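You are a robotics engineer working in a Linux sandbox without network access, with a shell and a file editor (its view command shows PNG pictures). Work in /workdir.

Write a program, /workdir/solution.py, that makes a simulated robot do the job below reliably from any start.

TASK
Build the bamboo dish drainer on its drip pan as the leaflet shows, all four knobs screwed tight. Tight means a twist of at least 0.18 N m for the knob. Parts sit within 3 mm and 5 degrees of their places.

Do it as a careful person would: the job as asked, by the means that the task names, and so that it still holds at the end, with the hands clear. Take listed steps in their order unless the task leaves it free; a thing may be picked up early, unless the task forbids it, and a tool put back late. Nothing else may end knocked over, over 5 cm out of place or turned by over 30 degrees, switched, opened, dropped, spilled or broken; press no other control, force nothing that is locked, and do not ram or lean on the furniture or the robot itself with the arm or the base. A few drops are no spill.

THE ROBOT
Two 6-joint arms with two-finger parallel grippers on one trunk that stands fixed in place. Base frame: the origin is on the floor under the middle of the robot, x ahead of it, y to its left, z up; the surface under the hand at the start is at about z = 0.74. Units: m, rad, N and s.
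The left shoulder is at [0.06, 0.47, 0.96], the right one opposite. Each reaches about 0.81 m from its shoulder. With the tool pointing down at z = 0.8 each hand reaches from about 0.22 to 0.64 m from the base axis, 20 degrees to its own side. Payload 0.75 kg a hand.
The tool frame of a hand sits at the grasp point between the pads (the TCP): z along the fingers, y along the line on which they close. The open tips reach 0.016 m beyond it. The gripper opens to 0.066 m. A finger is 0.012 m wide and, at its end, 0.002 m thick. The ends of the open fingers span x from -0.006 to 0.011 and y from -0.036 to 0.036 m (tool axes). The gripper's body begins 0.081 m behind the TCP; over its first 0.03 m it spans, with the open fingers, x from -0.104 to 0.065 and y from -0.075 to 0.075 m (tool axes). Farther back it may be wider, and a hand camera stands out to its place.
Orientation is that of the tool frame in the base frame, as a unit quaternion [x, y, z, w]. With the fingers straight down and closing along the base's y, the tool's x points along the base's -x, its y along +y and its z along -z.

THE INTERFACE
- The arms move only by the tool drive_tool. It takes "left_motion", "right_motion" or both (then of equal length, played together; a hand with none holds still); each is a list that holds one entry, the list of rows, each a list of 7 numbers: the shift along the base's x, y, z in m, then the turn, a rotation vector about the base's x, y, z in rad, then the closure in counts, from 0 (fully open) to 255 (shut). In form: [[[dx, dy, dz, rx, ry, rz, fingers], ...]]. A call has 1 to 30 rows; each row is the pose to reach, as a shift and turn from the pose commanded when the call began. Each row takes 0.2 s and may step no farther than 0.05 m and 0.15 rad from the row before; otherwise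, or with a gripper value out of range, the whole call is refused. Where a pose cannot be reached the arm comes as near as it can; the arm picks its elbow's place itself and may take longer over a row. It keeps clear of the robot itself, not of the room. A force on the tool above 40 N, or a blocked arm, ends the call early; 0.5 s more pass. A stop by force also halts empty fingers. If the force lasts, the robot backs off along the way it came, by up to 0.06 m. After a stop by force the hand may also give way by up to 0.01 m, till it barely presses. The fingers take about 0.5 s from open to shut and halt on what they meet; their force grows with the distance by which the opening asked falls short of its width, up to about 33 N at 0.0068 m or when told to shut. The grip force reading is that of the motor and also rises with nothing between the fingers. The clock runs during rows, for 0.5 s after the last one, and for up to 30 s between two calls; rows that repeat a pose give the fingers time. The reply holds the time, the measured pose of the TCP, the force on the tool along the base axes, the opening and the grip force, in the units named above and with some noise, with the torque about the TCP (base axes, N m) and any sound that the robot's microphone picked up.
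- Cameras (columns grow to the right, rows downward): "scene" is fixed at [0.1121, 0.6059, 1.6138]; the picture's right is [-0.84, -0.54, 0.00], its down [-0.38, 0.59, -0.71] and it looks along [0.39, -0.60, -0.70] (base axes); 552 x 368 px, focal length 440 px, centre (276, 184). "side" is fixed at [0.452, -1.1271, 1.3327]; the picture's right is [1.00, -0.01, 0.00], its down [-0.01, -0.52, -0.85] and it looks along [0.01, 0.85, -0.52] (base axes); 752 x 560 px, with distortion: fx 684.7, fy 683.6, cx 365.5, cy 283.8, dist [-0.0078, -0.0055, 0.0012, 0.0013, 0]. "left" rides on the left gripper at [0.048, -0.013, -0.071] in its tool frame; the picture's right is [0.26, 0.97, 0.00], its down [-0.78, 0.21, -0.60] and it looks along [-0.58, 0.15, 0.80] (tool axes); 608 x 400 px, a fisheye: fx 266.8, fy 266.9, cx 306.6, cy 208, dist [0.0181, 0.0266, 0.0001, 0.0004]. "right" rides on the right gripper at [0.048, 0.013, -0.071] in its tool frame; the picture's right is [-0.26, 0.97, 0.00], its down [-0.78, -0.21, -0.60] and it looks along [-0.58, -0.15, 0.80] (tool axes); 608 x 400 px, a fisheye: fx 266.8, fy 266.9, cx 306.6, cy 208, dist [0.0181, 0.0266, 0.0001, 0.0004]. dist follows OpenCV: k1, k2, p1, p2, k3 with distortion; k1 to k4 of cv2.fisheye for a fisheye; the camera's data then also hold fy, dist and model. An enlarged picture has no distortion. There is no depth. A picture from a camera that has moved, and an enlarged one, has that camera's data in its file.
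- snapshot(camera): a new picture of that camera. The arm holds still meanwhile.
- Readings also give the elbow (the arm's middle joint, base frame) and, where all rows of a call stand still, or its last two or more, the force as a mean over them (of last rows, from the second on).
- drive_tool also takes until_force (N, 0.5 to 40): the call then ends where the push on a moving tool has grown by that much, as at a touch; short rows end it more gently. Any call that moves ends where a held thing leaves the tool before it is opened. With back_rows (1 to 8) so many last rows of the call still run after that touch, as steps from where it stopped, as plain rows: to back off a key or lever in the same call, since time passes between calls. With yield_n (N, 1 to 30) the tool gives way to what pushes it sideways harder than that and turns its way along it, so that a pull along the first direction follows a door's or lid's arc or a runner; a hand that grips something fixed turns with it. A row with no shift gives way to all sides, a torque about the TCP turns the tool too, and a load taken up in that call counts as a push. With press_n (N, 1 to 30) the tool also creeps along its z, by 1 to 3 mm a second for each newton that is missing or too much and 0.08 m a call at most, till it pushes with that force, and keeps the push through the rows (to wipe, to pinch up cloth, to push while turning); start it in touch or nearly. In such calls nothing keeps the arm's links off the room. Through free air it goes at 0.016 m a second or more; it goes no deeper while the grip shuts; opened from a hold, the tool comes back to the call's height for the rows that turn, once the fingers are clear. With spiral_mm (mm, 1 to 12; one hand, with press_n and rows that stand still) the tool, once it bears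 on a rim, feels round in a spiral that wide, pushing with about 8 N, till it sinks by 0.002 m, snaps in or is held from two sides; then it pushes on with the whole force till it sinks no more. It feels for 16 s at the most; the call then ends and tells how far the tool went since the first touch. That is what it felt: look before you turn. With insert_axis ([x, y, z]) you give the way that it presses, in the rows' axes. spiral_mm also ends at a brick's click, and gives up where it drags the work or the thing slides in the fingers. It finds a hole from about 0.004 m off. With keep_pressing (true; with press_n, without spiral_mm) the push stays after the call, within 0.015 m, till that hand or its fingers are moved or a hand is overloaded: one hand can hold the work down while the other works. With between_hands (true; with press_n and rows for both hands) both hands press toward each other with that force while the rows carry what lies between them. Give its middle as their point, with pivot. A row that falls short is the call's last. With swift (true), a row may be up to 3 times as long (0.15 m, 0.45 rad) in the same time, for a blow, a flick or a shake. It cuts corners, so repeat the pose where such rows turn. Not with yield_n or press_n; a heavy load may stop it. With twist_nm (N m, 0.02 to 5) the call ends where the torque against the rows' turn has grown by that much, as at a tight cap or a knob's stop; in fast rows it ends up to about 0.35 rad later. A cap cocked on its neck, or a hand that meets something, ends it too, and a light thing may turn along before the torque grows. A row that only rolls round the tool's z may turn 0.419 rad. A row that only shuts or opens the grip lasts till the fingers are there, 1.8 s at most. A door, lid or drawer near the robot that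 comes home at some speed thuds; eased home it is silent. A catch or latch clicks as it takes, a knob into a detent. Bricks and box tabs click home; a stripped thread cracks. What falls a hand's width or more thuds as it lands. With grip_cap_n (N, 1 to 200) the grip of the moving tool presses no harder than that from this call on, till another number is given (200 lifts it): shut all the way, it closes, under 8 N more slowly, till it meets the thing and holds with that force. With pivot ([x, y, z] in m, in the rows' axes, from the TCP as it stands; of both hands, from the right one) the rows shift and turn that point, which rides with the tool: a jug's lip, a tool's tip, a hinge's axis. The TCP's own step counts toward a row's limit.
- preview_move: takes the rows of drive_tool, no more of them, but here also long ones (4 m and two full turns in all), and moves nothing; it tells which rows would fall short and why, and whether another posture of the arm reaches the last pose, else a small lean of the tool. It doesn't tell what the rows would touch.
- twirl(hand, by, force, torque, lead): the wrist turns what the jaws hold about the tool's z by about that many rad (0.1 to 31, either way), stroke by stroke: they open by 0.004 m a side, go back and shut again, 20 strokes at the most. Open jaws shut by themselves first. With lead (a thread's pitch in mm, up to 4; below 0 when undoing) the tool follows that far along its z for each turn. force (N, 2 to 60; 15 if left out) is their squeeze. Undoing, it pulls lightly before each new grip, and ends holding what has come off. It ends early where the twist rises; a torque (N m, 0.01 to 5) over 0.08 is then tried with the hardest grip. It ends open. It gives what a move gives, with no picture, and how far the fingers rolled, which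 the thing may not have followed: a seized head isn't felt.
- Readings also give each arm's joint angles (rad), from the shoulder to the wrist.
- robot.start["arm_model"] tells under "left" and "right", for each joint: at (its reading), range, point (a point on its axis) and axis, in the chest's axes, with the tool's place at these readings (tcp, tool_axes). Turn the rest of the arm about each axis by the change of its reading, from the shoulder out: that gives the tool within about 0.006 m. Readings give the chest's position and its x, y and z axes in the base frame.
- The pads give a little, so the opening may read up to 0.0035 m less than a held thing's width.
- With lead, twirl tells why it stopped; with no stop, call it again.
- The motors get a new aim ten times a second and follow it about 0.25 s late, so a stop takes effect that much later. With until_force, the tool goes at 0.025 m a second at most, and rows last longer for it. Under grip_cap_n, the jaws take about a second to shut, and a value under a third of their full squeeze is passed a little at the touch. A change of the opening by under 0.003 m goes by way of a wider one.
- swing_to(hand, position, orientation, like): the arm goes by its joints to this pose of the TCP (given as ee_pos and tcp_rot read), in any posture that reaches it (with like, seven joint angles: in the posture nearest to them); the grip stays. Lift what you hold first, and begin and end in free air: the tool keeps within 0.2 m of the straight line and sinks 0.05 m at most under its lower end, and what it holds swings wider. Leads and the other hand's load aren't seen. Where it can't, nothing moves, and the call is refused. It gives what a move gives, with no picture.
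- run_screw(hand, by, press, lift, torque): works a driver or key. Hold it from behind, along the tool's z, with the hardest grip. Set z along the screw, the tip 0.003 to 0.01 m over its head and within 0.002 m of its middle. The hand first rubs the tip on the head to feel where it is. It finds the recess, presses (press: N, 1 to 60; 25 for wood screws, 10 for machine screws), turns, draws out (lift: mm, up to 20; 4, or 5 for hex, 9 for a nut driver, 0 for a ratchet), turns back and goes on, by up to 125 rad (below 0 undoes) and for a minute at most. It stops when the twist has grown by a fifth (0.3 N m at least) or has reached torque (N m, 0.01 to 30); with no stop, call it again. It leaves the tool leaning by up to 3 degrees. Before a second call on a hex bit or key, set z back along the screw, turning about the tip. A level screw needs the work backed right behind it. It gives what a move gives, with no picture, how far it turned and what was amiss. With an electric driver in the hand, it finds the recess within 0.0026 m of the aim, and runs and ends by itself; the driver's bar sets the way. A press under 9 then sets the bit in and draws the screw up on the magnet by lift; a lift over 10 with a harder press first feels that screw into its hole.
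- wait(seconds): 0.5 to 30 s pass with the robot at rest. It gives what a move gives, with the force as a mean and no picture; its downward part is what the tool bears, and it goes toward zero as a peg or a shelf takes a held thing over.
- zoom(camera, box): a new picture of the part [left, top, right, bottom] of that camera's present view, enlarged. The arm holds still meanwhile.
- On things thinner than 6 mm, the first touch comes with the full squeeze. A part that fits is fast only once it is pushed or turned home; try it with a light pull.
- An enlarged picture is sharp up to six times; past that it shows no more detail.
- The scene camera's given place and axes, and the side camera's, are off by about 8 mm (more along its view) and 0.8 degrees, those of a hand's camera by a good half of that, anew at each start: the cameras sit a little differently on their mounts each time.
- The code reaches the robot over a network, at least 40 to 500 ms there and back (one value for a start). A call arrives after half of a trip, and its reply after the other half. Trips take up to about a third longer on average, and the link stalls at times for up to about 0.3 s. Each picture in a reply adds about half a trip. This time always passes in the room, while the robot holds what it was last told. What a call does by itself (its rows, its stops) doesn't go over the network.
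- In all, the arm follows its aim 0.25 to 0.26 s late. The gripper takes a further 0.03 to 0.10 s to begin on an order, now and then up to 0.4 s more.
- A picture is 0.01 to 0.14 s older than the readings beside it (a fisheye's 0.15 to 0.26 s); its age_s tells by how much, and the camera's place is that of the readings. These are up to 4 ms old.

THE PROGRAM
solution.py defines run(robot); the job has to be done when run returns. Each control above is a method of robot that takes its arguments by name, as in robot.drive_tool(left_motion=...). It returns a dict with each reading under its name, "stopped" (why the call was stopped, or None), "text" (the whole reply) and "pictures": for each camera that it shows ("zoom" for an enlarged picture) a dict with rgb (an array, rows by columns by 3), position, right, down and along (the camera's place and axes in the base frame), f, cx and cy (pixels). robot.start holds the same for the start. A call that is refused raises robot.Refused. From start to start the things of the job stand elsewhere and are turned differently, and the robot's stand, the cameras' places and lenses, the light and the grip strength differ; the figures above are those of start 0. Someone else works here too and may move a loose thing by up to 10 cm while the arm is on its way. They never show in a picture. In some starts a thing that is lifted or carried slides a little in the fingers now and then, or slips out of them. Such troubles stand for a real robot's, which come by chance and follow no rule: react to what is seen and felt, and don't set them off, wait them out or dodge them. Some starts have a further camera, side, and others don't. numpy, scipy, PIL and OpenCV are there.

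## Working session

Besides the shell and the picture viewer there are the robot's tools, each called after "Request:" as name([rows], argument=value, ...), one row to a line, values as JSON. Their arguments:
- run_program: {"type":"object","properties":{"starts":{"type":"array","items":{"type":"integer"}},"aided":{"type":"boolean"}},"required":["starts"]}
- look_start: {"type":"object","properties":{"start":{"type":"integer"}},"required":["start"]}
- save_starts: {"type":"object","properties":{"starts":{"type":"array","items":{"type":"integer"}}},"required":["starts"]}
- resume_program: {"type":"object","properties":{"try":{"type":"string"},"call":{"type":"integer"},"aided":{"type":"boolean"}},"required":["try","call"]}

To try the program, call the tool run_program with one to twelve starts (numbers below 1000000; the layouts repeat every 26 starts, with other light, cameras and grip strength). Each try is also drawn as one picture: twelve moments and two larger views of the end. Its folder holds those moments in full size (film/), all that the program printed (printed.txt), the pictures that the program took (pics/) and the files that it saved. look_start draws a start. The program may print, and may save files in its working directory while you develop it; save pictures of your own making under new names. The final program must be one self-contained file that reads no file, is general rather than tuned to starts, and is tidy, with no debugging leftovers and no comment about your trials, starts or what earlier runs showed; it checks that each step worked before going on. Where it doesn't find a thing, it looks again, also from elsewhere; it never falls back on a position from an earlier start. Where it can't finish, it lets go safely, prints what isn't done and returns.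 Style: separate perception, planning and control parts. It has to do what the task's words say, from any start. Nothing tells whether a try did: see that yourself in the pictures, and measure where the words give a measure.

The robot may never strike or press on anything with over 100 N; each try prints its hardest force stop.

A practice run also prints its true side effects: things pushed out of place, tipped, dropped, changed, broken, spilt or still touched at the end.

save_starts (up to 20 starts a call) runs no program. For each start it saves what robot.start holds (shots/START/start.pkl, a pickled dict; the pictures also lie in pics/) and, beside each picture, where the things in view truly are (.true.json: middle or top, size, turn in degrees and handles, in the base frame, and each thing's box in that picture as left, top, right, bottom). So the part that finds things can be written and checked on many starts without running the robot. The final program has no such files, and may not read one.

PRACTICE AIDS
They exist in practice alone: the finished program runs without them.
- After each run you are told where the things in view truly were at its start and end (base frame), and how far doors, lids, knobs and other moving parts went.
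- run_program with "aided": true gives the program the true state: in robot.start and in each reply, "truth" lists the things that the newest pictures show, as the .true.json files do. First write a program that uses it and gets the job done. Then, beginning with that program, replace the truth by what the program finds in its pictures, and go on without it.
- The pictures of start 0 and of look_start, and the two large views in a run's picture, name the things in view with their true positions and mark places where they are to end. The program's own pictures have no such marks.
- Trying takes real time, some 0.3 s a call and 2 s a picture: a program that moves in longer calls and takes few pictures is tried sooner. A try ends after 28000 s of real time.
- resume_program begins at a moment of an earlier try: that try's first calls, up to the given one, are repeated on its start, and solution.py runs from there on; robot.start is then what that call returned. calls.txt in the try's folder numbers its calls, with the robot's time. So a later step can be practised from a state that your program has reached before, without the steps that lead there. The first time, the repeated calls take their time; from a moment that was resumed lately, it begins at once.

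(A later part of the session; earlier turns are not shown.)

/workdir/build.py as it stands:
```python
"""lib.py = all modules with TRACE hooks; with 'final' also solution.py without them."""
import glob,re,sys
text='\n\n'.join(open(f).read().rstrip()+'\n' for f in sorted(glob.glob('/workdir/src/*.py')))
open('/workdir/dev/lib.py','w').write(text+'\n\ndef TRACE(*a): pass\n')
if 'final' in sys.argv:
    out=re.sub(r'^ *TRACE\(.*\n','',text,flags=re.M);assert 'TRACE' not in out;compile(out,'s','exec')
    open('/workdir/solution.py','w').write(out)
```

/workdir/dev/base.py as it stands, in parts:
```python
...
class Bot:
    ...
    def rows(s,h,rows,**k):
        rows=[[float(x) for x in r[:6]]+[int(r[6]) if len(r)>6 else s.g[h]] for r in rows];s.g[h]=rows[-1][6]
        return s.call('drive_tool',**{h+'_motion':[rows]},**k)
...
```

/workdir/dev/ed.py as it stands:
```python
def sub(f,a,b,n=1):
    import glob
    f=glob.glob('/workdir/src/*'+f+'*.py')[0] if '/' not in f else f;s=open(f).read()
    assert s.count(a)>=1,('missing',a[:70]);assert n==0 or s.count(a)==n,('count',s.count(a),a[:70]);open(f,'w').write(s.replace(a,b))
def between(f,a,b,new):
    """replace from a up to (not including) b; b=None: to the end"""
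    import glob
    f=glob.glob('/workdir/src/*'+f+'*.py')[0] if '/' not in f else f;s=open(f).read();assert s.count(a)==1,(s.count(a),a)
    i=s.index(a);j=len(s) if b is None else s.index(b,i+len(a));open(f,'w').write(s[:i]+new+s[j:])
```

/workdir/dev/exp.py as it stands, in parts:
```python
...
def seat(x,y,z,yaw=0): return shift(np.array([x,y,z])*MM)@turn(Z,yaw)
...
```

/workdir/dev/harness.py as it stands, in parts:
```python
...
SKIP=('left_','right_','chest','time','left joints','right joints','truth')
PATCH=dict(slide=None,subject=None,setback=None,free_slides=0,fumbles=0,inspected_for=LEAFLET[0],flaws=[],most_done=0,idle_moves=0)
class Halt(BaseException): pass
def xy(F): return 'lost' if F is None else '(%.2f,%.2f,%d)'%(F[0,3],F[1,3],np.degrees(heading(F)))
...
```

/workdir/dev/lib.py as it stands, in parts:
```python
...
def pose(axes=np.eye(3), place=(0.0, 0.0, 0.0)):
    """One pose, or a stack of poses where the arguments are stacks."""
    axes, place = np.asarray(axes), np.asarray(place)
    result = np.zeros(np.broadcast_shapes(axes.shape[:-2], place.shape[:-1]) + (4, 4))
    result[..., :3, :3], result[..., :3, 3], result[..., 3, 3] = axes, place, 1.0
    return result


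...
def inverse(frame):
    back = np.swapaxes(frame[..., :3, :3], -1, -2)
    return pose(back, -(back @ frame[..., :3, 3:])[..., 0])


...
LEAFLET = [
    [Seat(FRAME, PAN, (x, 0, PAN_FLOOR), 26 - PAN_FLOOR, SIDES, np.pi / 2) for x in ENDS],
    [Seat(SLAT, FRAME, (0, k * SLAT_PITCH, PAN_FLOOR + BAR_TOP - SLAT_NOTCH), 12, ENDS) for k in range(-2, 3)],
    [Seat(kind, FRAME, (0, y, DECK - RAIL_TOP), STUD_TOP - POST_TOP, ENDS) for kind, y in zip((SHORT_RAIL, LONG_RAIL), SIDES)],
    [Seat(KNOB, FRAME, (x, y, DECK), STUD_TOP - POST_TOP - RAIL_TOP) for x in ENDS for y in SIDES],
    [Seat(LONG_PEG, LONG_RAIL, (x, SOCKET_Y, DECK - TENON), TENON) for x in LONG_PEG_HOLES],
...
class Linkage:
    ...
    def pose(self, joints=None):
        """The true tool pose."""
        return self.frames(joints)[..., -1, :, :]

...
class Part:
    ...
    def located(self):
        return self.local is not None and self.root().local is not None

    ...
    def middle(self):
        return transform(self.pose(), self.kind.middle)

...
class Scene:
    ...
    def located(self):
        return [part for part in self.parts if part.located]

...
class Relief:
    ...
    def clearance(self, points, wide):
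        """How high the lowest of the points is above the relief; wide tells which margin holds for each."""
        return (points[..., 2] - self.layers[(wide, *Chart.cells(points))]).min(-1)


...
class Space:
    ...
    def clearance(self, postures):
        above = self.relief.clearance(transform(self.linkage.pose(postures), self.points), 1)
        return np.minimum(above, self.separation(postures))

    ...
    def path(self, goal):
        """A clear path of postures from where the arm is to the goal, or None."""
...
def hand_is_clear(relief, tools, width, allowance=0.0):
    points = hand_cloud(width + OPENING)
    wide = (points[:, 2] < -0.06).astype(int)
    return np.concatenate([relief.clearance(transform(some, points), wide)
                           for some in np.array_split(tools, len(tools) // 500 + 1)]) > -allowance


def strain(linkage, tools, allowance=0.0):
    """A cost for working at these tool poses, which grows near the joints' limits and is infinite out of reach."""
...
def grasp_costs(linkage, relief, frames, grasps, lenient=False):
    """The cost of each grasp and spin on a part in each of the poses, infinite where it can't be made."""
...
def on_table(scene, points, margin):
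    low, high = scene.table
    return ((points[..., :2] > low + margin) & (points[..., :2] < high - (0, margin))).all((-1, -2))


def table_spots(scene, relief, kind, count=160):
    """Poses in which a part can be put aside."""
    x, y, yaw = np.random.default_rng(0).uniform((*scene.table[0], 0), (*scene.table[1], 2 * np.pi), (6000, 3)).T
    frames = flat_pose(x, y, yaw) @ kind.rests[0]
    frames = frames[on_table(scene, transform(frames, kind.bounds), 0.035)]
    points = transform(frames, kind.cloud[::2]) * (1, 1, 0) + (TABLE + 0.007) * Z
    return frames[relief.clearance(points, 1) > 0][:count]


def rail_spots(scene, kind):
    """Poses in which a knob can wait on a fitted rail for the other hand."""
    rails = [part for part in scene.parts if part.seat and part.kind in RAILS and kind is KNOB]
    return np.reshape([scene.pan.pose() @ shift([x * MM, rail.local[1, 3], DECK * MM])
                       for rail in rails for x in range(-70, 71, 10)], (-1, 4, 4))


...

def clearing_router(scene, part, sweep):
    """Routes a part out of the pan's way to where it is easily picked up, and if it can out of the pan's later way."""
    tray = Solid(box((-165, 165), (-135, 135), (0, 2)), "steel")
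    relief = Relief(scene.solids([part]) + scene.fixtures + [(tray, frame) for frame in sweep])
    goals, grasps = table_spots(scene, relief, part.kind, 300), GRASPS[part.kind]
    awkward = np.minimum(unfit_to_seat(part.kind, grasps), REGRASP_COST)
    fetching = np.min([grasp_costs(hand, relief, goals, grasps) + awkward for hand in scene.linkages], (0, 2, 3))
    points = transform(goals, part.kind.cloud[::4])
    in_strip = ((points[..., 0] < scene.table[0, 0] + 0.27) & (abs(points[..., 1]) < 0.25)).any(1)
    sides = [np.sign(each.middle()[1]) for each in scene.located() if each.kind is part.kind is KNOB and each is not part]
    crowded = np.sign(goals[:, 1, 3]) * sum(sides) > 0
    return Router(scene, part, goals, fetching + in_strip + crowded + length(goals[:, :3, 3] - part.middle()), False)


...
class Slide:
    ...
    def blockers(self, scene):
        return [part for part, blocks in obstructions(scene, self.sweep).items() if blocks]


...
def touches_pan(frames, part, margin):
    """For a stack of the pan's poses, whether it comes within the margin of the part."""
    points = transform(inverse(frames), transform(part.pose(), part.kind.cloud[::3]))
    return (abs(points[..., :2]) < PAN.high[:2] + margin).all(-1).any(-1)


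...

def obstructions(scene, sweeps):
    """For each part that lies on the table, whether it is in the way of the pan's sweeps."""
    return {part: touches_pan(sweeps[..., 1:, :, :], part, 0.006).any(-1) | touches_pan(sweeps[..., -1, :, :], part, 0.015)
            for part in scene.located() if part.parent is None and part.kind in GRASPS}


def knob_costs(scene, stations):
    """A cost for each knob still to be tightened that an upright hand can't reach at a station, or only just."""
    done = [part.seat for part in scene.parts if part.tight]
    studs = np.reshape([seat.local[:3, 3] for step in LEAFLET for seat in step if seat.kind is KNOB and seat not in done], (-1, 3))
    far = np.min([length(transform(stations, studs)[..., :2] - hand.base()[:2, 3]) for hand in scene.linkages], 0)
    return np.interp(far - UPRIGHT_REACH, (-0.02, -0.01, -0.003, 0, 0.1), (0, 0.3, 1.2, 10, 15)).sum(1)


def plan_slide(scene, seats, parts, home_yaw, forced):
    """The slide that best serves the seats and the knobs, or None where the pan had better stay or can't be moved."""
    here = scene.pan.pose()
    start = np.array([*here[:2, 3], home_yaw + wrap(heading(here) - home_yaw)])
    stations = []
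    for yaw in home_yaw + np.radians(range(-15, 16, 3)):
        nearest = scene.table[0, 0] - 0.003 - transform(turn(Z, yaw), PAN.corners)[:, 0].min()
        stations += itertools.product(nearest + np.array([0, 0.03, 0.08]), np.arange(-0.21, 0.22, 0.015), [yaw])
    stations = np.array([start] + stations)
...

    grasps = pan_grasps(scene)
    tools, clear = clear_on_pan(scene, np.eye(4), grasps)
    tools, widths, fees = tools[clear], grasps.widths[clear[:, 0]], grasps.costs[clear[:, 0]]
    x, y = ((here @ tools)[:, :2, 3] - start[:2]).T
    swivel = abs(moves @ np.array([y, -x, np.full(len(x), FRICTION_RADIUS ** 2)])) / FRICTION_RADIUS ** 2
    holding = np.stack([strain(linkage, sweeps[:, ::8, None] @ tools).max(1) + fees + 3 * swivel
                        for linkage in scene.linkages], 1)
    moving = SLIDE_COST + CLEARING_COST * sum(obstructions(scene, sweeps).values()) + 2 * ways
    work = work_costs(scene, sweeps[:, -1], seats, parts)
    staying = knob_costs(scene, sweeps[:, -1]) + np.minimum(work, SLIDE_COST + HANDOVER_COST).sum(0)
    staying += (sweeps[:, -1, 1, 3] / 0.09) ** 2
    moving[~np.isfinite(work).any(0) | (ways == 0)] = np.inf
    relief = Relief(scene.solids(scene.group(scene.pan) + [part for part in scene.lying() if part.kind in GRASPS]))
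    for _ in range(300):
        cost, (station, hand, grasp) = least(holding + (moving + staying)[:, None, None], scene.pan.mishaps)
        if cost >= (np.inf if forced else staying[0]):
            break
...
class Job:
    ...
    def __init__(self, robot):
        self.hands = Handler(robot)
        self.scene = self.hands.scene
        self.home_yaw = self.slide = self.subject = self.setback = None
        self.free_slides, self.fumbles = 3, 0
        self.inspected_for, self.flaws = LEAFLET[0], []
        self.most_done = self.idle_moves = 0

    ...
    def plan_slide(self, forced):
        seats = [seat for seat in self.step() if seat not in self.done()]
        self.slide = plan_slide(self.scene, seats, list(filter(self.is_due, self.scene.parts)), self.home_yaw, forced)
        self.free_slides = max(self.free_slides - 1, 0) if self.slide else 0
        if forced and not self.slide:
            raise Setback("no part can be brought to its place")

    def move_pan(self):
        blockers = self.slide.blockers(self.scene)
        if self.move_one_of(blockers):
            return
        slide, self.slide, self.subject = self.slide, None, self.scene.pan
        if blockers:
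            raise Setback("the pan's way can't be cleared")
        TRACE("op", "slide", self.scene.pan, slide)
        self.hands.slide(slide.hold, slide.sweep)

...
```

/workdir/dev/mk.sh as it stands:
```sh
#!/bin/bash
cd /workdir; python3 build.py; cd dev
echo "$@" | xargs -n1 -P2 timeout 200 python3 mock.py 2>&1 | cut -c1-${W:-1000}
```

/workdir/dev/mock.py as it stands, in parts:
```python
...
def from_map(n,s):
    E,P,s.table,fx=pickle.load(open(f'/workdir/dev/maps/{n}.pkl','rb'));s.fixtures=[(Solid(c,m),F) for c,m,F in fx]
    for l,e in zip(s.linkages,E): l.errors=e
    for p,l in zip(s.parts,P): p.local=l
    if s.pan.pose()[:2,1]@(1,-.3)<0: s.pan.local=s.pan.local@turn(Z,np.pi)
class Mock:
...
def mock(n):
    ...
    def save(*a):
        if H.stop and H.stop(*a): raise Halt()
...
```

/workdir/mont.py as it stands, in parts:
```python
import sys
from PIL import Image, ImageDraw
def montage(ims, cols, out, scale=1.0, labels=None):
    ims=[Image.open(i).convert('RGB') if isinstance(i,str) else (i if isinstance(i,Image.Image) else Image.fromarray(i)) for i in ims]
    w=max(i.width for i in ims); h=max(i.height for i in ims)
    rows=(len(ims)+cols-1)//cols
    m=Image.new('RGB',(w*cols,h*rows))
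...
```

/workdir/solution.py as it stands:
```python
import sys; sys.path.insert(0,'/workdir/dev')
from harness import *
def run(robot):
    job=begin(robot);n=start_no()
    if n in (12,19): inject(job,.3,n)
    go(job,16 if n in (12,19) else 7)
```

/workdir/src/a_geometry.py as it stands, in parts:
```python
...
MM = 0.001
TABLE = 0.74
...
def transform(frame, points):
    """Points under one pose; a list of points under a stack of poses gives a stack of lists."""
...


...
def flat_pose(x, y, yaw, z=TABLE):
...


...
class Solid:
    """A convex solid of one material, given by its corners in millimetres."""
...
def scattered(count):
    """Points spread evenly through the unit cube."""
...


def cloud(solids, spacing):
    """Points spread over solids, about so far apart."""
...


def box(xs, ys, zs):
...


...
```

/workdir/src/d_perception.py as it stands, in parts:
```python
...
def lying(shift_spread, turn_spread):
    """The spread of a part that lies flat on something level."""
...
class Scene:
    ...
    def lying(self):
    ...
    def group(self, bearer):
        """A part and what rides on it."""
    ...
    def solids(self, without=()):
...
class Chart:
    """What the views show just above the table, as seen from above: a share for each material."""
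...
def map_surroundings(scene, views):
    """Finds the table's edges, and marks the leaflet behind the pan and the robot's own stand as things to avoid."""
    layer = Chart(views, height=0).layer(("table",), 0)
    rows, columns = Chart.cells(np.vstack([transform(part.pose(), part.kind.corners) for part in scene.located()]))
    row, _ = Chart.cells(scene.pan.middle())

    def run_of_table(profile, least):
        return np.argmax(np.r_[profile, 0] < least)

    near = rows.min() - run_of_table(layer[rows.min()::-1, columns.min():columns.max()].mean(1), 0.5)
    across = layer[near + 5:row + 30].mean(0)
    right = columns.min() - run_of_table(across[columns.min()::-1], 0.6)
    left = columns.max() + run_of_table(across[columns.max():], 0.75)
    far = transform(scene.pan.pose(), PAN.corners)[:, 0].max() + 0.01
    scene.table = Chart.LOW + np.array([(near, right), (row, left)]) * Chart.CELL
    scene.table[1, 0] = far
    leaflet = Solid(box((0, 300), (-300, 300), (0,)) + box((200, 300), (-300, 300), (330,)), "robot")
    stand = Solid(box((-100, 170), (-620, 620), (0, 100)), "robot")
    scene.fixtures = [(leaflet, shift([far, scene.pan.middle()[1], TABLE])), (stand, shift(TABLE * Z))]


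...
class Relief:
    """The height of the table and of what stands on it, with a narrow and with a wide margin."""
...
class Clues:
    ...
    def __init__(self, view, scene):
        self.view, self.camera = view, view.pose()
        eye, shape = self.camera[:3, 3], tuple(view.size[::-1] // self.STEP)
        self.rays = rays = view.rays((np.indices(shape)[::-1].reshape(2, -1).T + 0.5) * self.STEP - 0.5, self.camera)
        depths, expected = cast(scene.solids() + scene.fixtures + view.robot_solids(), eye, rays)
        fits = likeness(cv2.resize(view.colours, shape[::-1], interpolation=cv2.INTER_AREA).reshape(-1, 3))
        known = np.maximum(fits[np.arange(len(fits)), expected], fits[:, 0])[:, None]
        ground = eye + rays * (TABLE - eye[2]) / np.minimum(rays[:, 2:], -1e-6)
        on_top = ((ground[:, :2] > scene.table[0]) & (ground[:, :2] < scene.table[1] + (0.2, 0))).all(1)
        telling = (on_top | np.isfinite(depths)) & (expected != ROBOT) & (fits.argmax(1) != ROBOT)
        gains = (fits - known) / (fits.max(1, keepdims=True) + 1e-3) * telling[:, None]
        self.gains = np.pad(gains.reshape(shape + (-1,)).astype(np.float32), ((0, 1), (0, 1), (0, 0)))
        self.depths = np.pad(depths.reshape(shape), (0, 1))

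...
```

```bash
cd /workdir/dev; cat > m3.py <<'E'
from mock import *
n=sys.argv[1];mp=Job.move_pan
def move_pan(job):
    sl=job.slide
    try: mp(job)
    except Setback:
        s=job.scene;print(n,xy(sl.sweep[-1]))
        for p in sl.blockers(s):
            r=clearing_router(s,p,sl.sweep);print(p,p.middle(),[grasp_costs(l,r.relief,p.pose()[None],r.grasps,True).min() for l in s.linkages],[strain(l,p.pose()@r.grasps.tools).min() for l in s.linkages],len(r.goals),[v.min() for v in r.to_go.values()])
        Image.fromarray(top(s,n,600)).save(f'../pics/t{n}.png');raise Halt()
Job.move_pan=move_pan;mock(n)
E
echo 4 18 20 | xargs -n1 -P2 python3 m3.py | cut -c1-200; cd ..; python3 mont.py pics/m1.png 2 1 pics/t4.png pics/t18.png pics/t20.png
```

```text
18 (0.41,-0.00,-89)
slat [0.619 0.03  0.748] [np.float64(inf), np.float64(0.792311883488559)] [np.float64(inf), np.float64(0.15294040140383267)] 0 [np.float64(inf), np.float64(inf)]
18 calls 52 pics 15 t 89 cpu 13 FAIL  knob:R0/0>(0.44,-0.37,54) knob:R0/0>(0.38,-0.33,61) thre:R0/0>(0.48,-0.67,-19) slat:L2/24>(0.47,0.41,6) slat:L27/24>(0.52,0.25,178)
4 (0.42,-0.00,-88)
slat [ 0.588 -0.038  0.748] [np.float64(inf), np.float64(inf)] [np.float64(0.07774144670873112), np.float64(inf)] 236 [np.float64(0.4779496639529678), np.float64(0.3818407469120943)]
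4 calls 171 pics 73 t 354 cpu 24 FAIL  thre:R0/0>(0.49,-0.65,-2) SLIDER2/12(0.42,-0.21,-88) end :R85/45 end :R84/60 slat:R32/36 slat:R62/36 slat:L88/36:R2/24 slat:L2/12>(0.42,0.08,-110) slat:R2/24 kno
20 (0.42,-0.00,-89)
slat [0.518 0.025 0.748] [np.float64(0.763419267810991), np.float64(0.3275053278376547)] [np.float64(0.17848070380987557), np.float64(0.052023885675209915)] 0 [np.float64(inf), np.float64(inf)]
slat [0.554 0.057 0.748] [np.float64(inf), np.float64(0.33086586329949397)] [np.float64(inf), np.float64(0.04712625632083159)] 0 [np.float64(inf), np.float64(inf)]
20 calls 52 pics 15 t 93 cpu 13 FAIL  slat:L2/12>(0.55,0.37,3) thre:R0/0>(0.49,-0.69,-170) knob:R2/18>(0.39,-0.39,-152) slat:R2/24>(0.47,-0.76,-163) slat:L2/12>(0.51,0.24,-4)
```

View /workdir/pics/m1.png

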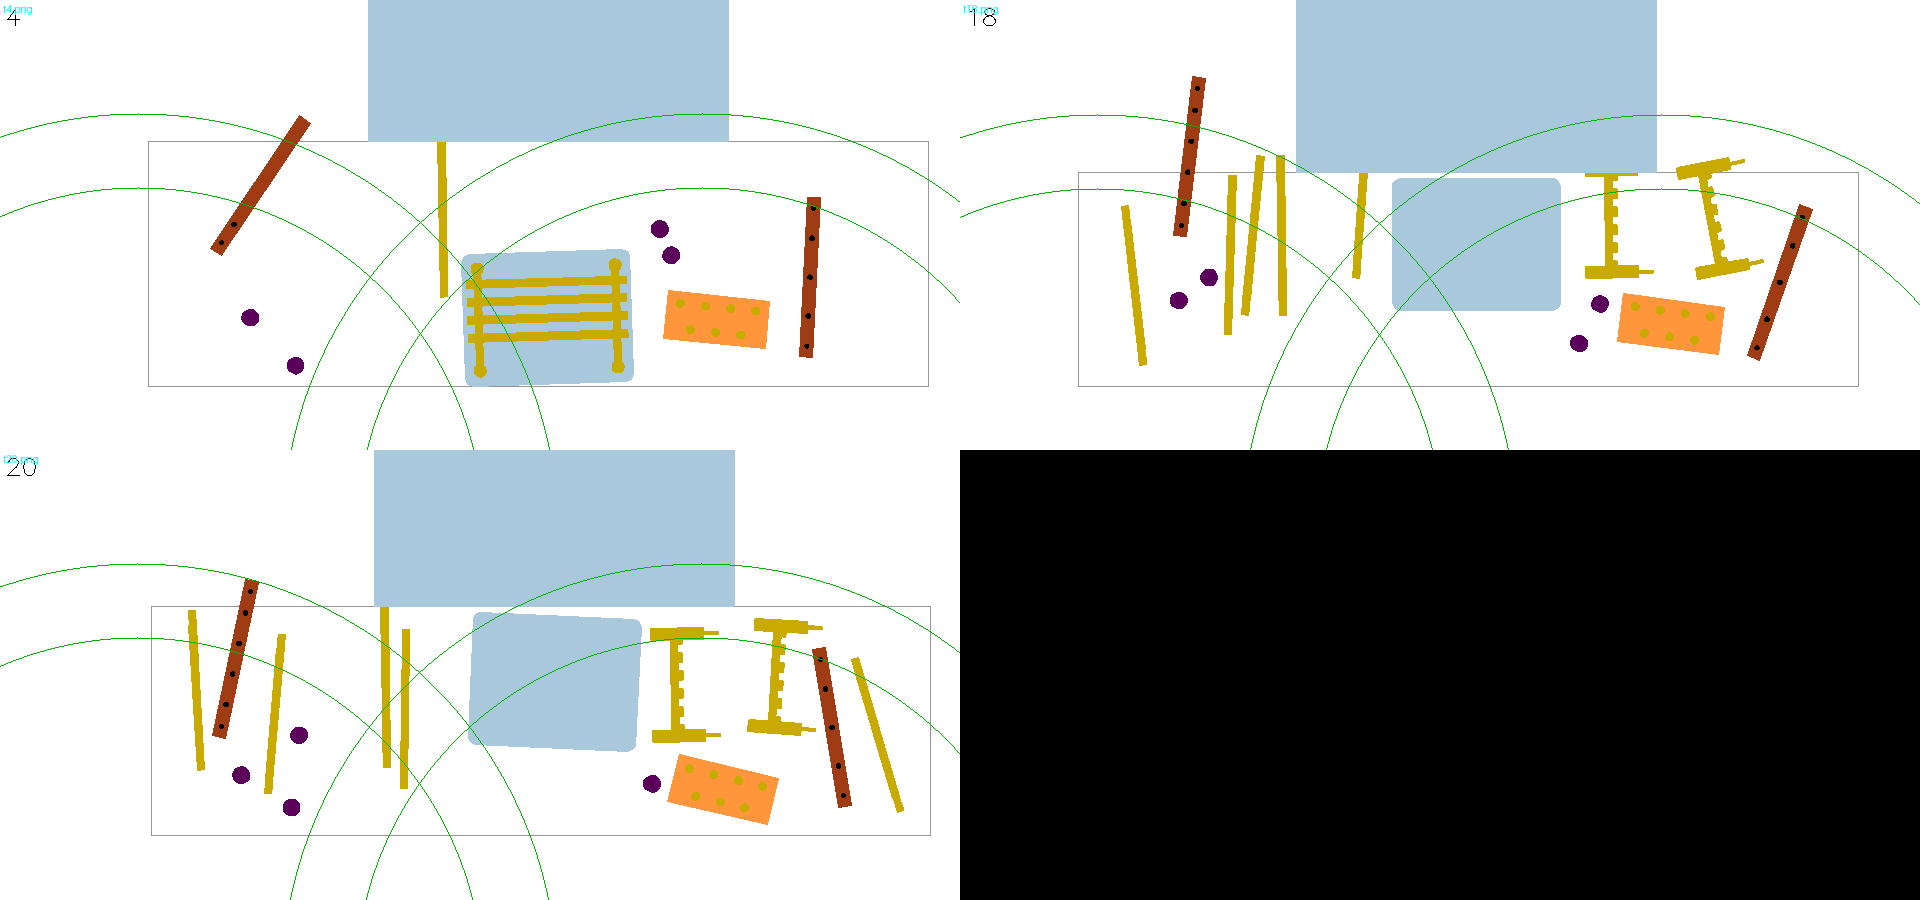

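```bash
cd /workdir && grep -n "scene.table\|\.table\[" src/*.py | cut -c1-150; grep -n -A8 "def cells(" src/d_perception.py; cat > /tmp/e.py <<'E'
import sys; sys.path.insert(0,'/workdir/dev')
from ed import *
sub('d_','''    scene.table = Chart.LOW + np.array([(near, right), (row, left)]) * Chart.CELL
    scene.table[1, 0] = far
''','''    scene.table = Chart.LOW + np.array([(near, right), (rows.max(), left)]) * Chart.CELL
''')
sub('d_','scene.table[1] + (0.2, 0)','scene.table[1] + (0.1, 0)')
between('f_','def obstructions(scene, sweeps):','def knob_costs','''def picking_tools(scene, part, ignored=()):
    """The tool poses in which some hand can pick a part up."""
    relief, grasps = Relief(scene.solids([part, *ignored]) + scene.fixtures), GRASPS[part.kind]
    costs = np.min([grasp_costs(hand, relief, part.pose()[None], grasps)[0] for hand in scene.linkages], 0)
    return part.pose() @ grasps.tools[np.isfinite(costs)]


def hems_in(scene, stations, part):
    """For each of the pan's poses, whether the rack will leave no room to pick a part up by the time it is due."""
    here, tools = scene.pan.pose(), picking_tools(scene, part, scene.group(scene.pan))
    seats = LEAFLET[0] + LEAFLET[2] * part.kind.is_round
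    relief = Relief([(solid, here @ seat.local) for seat in seats for solid in seat.kind.solids])
    result = np.full(len(stations), len(tools) > 0)
    for tool in tools:
        result[result] = ~hand_is_clear(relief, here @ inverse(stations[result]) @ tool, GRASPS[part.kind].widths[0])
    return result


def obstructions(scene, sweeps):
    """For each part that lies on the table, whether it is in the way of each of the pan's sweeps."""
    return {part: touches_pan(sweeps[:, 1:], part, 0.006).any(1) | touches_pan(sweeps[:, -1], part, 0.015)
            | hems_in(scene, sweeps[:, -1], part) for part in scene.lying() if part.kind in GRASPS}


''')
sub('f_','obstructions(scene, self.sweep).items() if blocks]','obstructions(scene, self.sweep[None]).items() if blocks[0]]')
sub('f_','''    moving = SLIDE_COST + CLEARING_COST * sum(obstructions(scene, sweeps).values()) + 2 * ways
''','''    moving = SLIDE_COST + 2 * ways
    for part, blocks in obstructions(scene, sweeps).items():
        moving[blocks] += CLEARING_COST if len(picking_tools(scene, part)) else 50 * CLEARING_COST
''')
E
python3 /tmp/e.py; cd dev; ./mk.sh 4 18 20 3
```

```text
src/d_perception.py:792:    scene.table = Chart.LOW + np.array([(near, right), (row, left)]) * Chart.CELL
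src/d_perception.py:793:    scene.table[1, 0] = far
src/d_perception.py:835:        on_top = ((ground[:, :2] > scene.table[0]) & (ground[:, :2] < scene.table[1] + (0.2, 0))).all(1)
src/f_grasps.py:148:    low, high = scene.table
src/f_grasps.py:154:    x, y, yaw = np.random.default_rng(0).uniform((*scene.table[0], 0), (*scene.table[1], 2 * np.pi), (6000, 3)).T
src/f_grasps.py:172:    x = max(scene.table[0, 0] + 0.09, 0.38)
src/f_grasps.py:335:    in_strip = ((points[..., 0] < scene.table[0, 0] + 0.27) & (abs(points[..., 1]) < 0.25)).any(1)
src/f_grasps.py:460:        nearest = scene.table[0, 0] - 0.003 - transform(turn(Z, yaw), PAN.corners)[:, 0].min()
src/h_workshop.py:121:        rounds = [np.array([scene.table[0, 0] + x, y]) for x in (0.13, 0.36)
src/h_workshop.py:122:                  for y in np.linspace(*scene.table[:, 1] + (0.14, -0.14), 5)]
587:    def cells(cls, points):
588-        """The rows and the columns under these points."""
589-        return tuple(np.clip(((points[..., k] - cls.LOW[k]) / cls.CELL + 0.5).astype(int), 0, cls.SHAPE[k] - 1)
590-                     for k in (0, 1))
591-
592-    @classmethod
593-    def cells_under(cls, corners):
594-        """The rows and the columns under the convex hull of these points."""
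595-        rows, columns = cls.cells(corners)
18 calls 576 pics 262 t 1161 cpu 66 DONE  knob:R0/0>(0.44,-0.37,54) knob:R0/0>(0.38,-0.33,61) thre:R0/0>(0.48,-0.67,-19) slat:L2/24>(0.47,0.41,6) slat:L27/24>(0.52,0.25,178) !!SETBACK the pan's way can't be cleared !!SETBACK the pan's way can't be cleared !!SETBACK the pan's way can't be cleared end :R85/45 end :R15/90>(0.61,-0.47,-72) end :R85/45 slat:L2/12>(0.36,-0.00,94) slat:R2/12 slat:L2/12>(0.36,-0.00,94) slat:R2/12 slat:L2/12>(0.41,0.03,-100) slat:R2/12 slat:L2/12>(0.41,0.03,79) slat:R2/12 knob:R0/0>(0.51,-0.41,-108) knob:R0/0>(0.53,-0.45,-165) SLIDER25/0(0.41,-0.21,-89) slat:L62/36:R32/12 thre:R0/0 four:L1/24>(0.45,0.08,65) four:R28/24 knob:R0/0@r knob:R0/0@r knob:L2/18>(0.41,-0.04,-70) knob:R0/0@r knob:L2/18>(0.41,-0.04,-93) knob:R0/0@r long:R0/0 long:R0/0 long:R0/0 long:R2/15 shor:R0/0 shor:R0/0 shor:R0/0
4 calls 583 pics 265 t 1200 cpu 89 DONE  thre:R0/0>(0.49,-0.65,-2) SLIDER2/12(0.42,-0.21,-88) end :R85/45 end :R84/60 slat:R32/36 slat:R62/36 slat:L88/36:R2/24 slat:L2/12>(0.42,0.08,-110) slat:R2/24 SLIDER25/0(0.42,-0.21,-94) SLIDER25/0(0.42,-0.21,-91) SLIDER25/0(0.42,-0.21,-94) SLIDER52/12(0.45,-0.21,-88) SLIDER25/0(0.42,-0.21,-91) SLIDER77/12(0.43,-0.21,-97) SLIDER77/12(0.42,-0.21,-91) slat:R92/24>(0.55,-0.39,-94) slat:R0/0 thre:R0/0 four:L1/24>(0.46,0.08,-104) four:R28/24 knob:L1/18>(0.39,-0.02,126) knob:R0/0@r knob:L1/18>(0.39,-0.02,126) knob:R0/0@r knob:L0/18>(0.39,-0.02,13) knob:R0/0@r knob:L0/18>(0.41,0.27,7) SLIDER81/24(0.43,-0.02,-79) knob:L0/0@l long:R3/30 long:R3/30 long:R0/45 long:R0/45 shor:R0/0 shor:R0/0 shor:R2/15
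20 calls 528 pics 248 t 1091 cpu 71 DONE  slat:L2/12>(0.55,0.37,3) thre:R0/0>(0.49,-0.69,-170) knob:R2/18>(0.39,-0.39,-152) slat:R2/24>(0.47,-0.76,-163) slat:L2/12>(0.51,0.24,-4) !!SETBACK the pan's way can't be cleared !!SETBACK the pan's way can't be cleared !!SETBACK the pan's way can't be cleared end :R85/45 end :R84/52 slat:R0/0 slat:R32/36 slat:L2/12>(0.37,-0.01,-86) slat:R2/12 slat:L2/12>(0.37,-0.01,-86) slat:R2/12 slat:L32/24>(0.40,0.05,70) slat:R2/24 thre:R0/0 four:L2/12>(0.42,0.04,-88) four:R33/36 knob:R0/0@r knob:L2/18>(0.38,-0.02,126) knob:R0/0@r SLIDER80/48(0.42,-0.00,-89) knob:L0/0@l knob:L0/0>(0.34,0.00,179) knob:R0/0@r long:R3/15 long:R3/30 long:R3/45 long:R0/45 shor:R0/0 shor:R0/0 shor:R2/15
3 calls 473 pics 236 t 948 cpu 50 DONE  slat:L2/12>(0.49,0.28,6) knob:R0/0>(0.56,-0.39,-129) thre:R0/0>(0.48,-0.57,-33) slat:L32/12>(0.50,0.37,-2) slat:L27/12>(0.55,0.48,-176) knob:R1/36>(0.58,-0.29,-36) SLIDER72/12(0.42,-0.00,-90) end :R85/45 end :R12/90>(0.49,-0.15,1) end :R85/45 slat:L0/0 slat:L2/12 slat:L2/12 slat:L2/12 slat:L2/24 thre:R0/0 four:L1/24 knob:L0/0@l knob:R0/0@r knob:L0/0@l knob:R0/0@r long:R2/15 long:R3/30 long:R0/45 long:R3/55 shor:R0/0 shor:R0/0 shor:R2/15
```

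```bash
cd /workdir && cat > /tmp/e.py <<'E'
import sys; sys.path.insert(0,'/workdir/dev')
from ed import *
sub('f_','''    seats = LEAFLET[0] + LEAFLET[2] * part.kind.is_round
    relief = Relief([(solid, here @ seat.local) for seat in seats for solid in seat.kind.solids])
''','''    seats, margin = LEAFLET[0] + LEAFLET[2] * part.kind.is_round, box((-12, 12), (-12, 12), (0, 0))
    relief = Relief([(Solid(seat.kind.bounds / MM + margin, "table"), here @ seat.local) for seat in seats])
''')
sub('/workdir/dev/mock.py','''    if s.pan.pose()[:2,1]@''','''    s.table[1,0]=max(transform(p.pose(),p.kind.corners)[:,0].max() for p in s.located())
    if s.pan.pose()[:2,1]@''')
E
python3 /tmp/e.py; grep -n -A3 "^def box" src/a_geometry.py; cd dev; ./mk.sh 4 18 20 17
```

```text
153:def box(xs, ys, zs):
154-    return list(itertools.product(xs, ys, zs))
155-
156-
18 calls 492 pics 239 t 1032 cpu 47 DONE  knob:R0/0>(0.43,-0.36,-114) knob:R2/18>(0.37,-0.35,175) thre:R0/0>(0.48,-0.68,-18) slat:L2/24>(0.50,0.36,-48) slat:L32/24>(0.67,0.40,-165) slat:L62/36>(0.39,0.32,94) SLIDER112/20(0.41,-0.00,-89) end :R85/45 end :R15/90>(0.59,-0.53,-65) end :R85/45 slat:L0/0 slat:L2/12 slat:L2/12 slat:L2/24 slat:L0/0>(0.56,0.27,126) slat:L32/12 thre:R0/0 four:L28/24 knob:L0/0@l knob:R0/0@r knob:L0/0@l knob:R0/0@r long:R3/15 long:R3/30 long:R0/45 long:R0/45 shor:R0/0 shor:R0/0 shor:R2/15
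4 calls 496 pics 239 t 1042 cpu 49 DONE  slat:L2/12>(0.49,0.35,-159) knob:R0/0>(0.38,-0.33,-158) thre:R0/0>(0.47,-0.67,-26) slat:L2/24>(0.62,0.22,144) knob:R2/18>(0.55,-0.45,-42) slat:L27/12>(0.58,0.18,157) slat:R32/36>(0.49,-0.79,179) slat:R32/36>(0.51,-0.76,-3) SLIDER112/20(0.42,-0.00,-88) end :R85/45 end :R84/60 slat:R2/12 slat:R2/12 slat:L2/12 slat:L2/24 slat:L32/24 thre:R0/0 four:L28/24 knob:R0/0@r knob:L0/0@l knob:L0/0@l knob:R0/0@r long:R2/15 long:R3/30 long:R3/30 long:R0/45 shor:R0/0 shor:R0/0 shor:R2/15
17 calls 501 pics 242 t 1055 cpu 51 DONE  thre:R0/0>(0.52,-0.56,-128) slat:L2/12>(0.51,0.36,-8) knob:R0/0>(0.38,-0.34,-24) slat:L2/12>(0.62,0.41,-177) slat:R32/24>(0.51,-0.67,58) slat:L32/24>(0.51,0.24,5) slat:R62/36>(0.59,-0.71,31) SLIDER112/20(0.41,-0.00,-90) end :R85/60 end :R15/90>(0.60,-0.37,-135) end :R85/45 slat:R0/0 slat:L2/12 slat:L2/12 slat:L2/12 slat:R2/24 thre:R0/0 four:L57/12 knob:L0/0@l knob:R0/0@r knob:L0/0@l knob:L1/18>(0.33,-0.02,70) knob:R0/0@r long:R2/15 long:R3/30 long:R3/30 long:R0/45 shor:R0/0 shor:R0/0 shor:R2/15
20 calls 534 pics 251 t 1103 cpu 72 DONE  slat:L2/12>(0.52,0.26,-2) slat:L2/12>(0.50,0.39,179) thre:R0/0>(0.48,-0.70,29) knob:R2/18>(0.39,-0.38,-140) slat:R2/24>(0.50,-0.73,-150) slat:R32/36>(0.59,-0.75,13) !!SETBACK the pan's way can't be cleared !!SETBACK the pan's way can't be cleared !!SETBACK the pan's way can't be cleared end :R85/45 end :R84/52 slat:R0/0 slat:R2/12 slat:L2/12>(0.38,-0.01,-86) slat:R2/12 slat:L2/12>(0.38,-0.01,-86) slat:R2/12 slat:L32/24>(0.38,-0.05,88) slat:R32/12 thre:R0/0 four:L2/12>(0.43,0.04,-88) four:R28/36 knob:R0/0@r knob:L2/18>(0.36,-0.05,120) knob:R0/0@r SLIDER80/48(0.42,-0.00,-89) knob:L0/0@l knob:L0/0>(0.33,0.00,178) knob:R0/0@r long:R3/15 long:R3/30 long:R3/30 long:R0/45 shor:R0/0 shor:R0/0 shor:R0/15
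```

```bash
cd /workdir && cat > /tmp/e.py <<'E'
import sys; sys.path.insert(0,'/workdir/dev')
from ed import *
sub('f_','''    seats, margin = LEAFLET[0] + LEAFLET[2] * part.kind.is_round, box((-12, 12), (-12, 12), (0, 0))
    relief = Relief([(Solid(seat.kind.bounds / MM + margin, "table"), here @ seat.local) for seat in seats])
''','''    relief = Relief(rack_before(part.kind, here))
''')
sub('f_','''def clearing_router(''','''def rack_before(kind, station):
    """Roomy solids for what will stand on the pan by the time that a kind of part is due."""
    seats, margin = LEAFLET[0] + LEAFLET[2] * kind.is_round, box((-12, 12), (-12, 12), (0, 0))
    return [(Solid(seat.kind.bounds / MM + margin, "table"), station @ seat.local) for seat in seats]


def clearing_router(''')
sub('f_','''    relief = Relief(scene.solids([part]) + scene.fixtures + [(tray, frame) for frame in sweep])
''','''    rack = rack_before(part.kind, sweep[-1] if len(sweep) else scene.pan.pose())
    relief = Relief(scene.solids([part]) + scene.fixtures + [(tray, frame) for frame in sweep] + rack)
''')
E
python3 /tmp/e.py; python3 build.py; cd dev; python3 m3.py 20 | cut -c1-200
```

```text
20 (0.42,-0.00,-89)
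slat [0.554 0.057 0.748] [np.float64(inf), np.float64(0.33086586329949397)] [np.float64(inf), np.float64(0.04712625632083159)] 0 [np.float64(inf), np.float64(inf)]
20 calls 65 pics 18 t 134 cpu 22 FAIL  slat:L2/12>(0.52,0.26,-2) slat:L2/12>(0.50,0.39,179) thre:R0/0>(0.48,-0.70,29) knob:R2/18>(0.39,-0.38,-140) slat:R2/24>(0.50,-0.73,-150) slat:R32/36>(0.59,-0.75,
```

View /workdir/pics/t20.png

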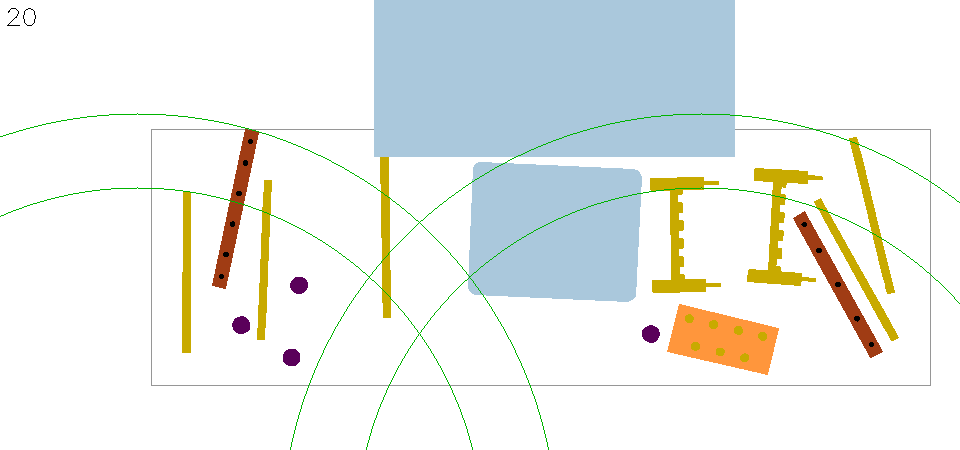

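```bash
cd /workdir && grep -n -A4 "^def scattered" src/a_geometry.py; cat > /tmp/e.py <<'E'
import sys; sys.path.insert(0,'/workdir/dev')
from ed import *
between('f_','def table_spots(','def rail_spots','''def table_spots(scene, relief, kind, count=160):
    """Poses in which a part can be put aside."""
    low, high = scene.table
    frames = flat_pose(*(scattered(60000) * (*(high - low), 2 * np.pi) + (*low, 0)).T) @ kind.rests[0]
    frames = frames[on_table(scene, transform(frames, kind.bounds), 0.035)]
    for points in (kind.samples[:8], kind.cloud[::2]):
        shadows = transform(frames, points) * (1, 1, 0) + (TABLE + 0.007) * Z
        frames = frames[relief.clearance(shadows, 1) > 0][:10 * count]
    return frames[:count]


''')
sub('f_','''def plan_slide(scene, seats, parts, home_yaw, forced):''','''def plan_slide(scene, seats, parts, home_yaw, immovable, forced):''')
sub('f_','''CLEARING_COST if len(picking_tools(scene, part)) else 50 * CLEARING_COST''','''CLEARING_COST * (50 if part in immovable or not len(picking_tools(scene, part)) else 1)''')
sub('j_','''        self.slide = plan_slide(self.scene, seats, list(filter(self.is_due, self.scene.parts)), self.home_yaw, forced)
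''','''        parts = list(filter(self.is_due, self.scene.parts))
        self.slide = plan_slide(self.scene, seats, parts, self.home_yaw, self.immovable, forced)
''')
sub('j_','''        if blockers:
            raise''','''        self.immovable = self.immovable + blockers if blockers else []
        if blockers:
            raise''')
sub('j_','''        self.inspected_for, self.flaws = LEAFLET[0], []
''','''        self.inspected_for, self.flaws, self.immovable = LEAFLET[0], [], []
''')
sub('/workdir/dev/harness.py','PATCH=dict(','PATCH=dict(immovable=[],')
E
python3 /tmp/e.py; cd dev; ./mk.sh 20 0; grep -h "stroke" ../runs/029_start3/log.txt | cut -c1-70 | grep -E "stroke (True|False True)" | head -20
```

```text
140:def scattered(count):
141-    """Points spread evenly through the unit cube."""
142-    return (0.5 + np.outer(np.arange(count), 1.2207440846 ** -np.arange(1.0, 4))) % 1
143-
144-
0 calls 529 pics 249 t 1113 cpu 56 DONE  knob:R0/0>(0.56,-0.40,-168) thre:R0/0>(0.47,-0.59,-105) knob:R0/0>(0.42,-0.57,-3) slat:L32/36>(0.54,0.39,-145) SLIDER2/12(0.47,-0.15,-92) end :R85/45 end :R84/60 slat:L62/36 slat:L88/36 slat:L62/24:R32/24 slat:L32/36:R32/24 slat:L32/36:R32/24 thre:R0/0 four:L58/24:R33/36 knob:R0/0@r knob:R0/0@r knob:L2/18>(0.39,-0.08,-69) knob:R0/0@r knob:L2/18>(0.46,0.28,69) SLIDER80/0(0.50,0.04,-74) knob:L0/0@l long:R0/45 long:R0/55 long:R1/65 long:R2/45>(0.51,-0.57,136) long:R2/90:L2/15 shor:R3/15 shor:R2/15 shor:R3/30
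20 calls 488 pics 239 t 1015 cpu 71 DONE  slat:L2/12>(0.48,0.27,-179) slat:L2/12>(0.49,0.36,-179) thre:R0/0>(0.43,-0.64,-105) knob:R2/18>(0.36,-0.34,-155) slat:R2/24>(0.52,-0.71,-140) slat:L2/24>(0.53,0.40,-179) slat:L27/24>(0.61,0.18,150) SLIDER115/20(0.42,-0.00,-89) end :R85/45 end :R84/52 slat:R0/0 slat:L2/12 slat:L2/12 slat:L2/12 slat:L2/24 thre:R0/0 four:L28/24 knob:L0/0@l knob:R0/0@r knob:L0/0@l knob:L0/0>(0.33,0.01,48) knob:R0/0@r long:R3/15 long:R3/30 long:R3/30 long:R0/45 shor:R0/0 shor:R0/0 shor:R0/15
[522]    stroke True False -0.1491 0.0262 0.7794 [0.5 0.9 1.0] [0.5 0.
[528]    stroke False True -0.03445 0.0262 -2.668 [0.5 0.6 0.6] [1.1 1
[587]    stroke True False -0.1432 0.0262 0.7548 [0.2 0.3 -0.9] [-1.7 
[592]    stroke False True -0.006857 0.0262 -2.731 [0.2 0.3 -0.9] [-1.
[664]    stroke True False -0.1327 0.0262 0.8034 [0.0 0.4 0.7] [-2.3 3
[670]    stroke False True -0.0679 0.0259 -2.762 [0.2 -0.3 0.3] [-0.7 
[737]    stroke True False -0.1717 0.0262 1.127 [-0.0 0.3 0.8] [1.2 1.
[744]    stroke True True 0.3045 0.0259 -2.443 [-0.2 0.6 0.3] [1.4 -0.
```

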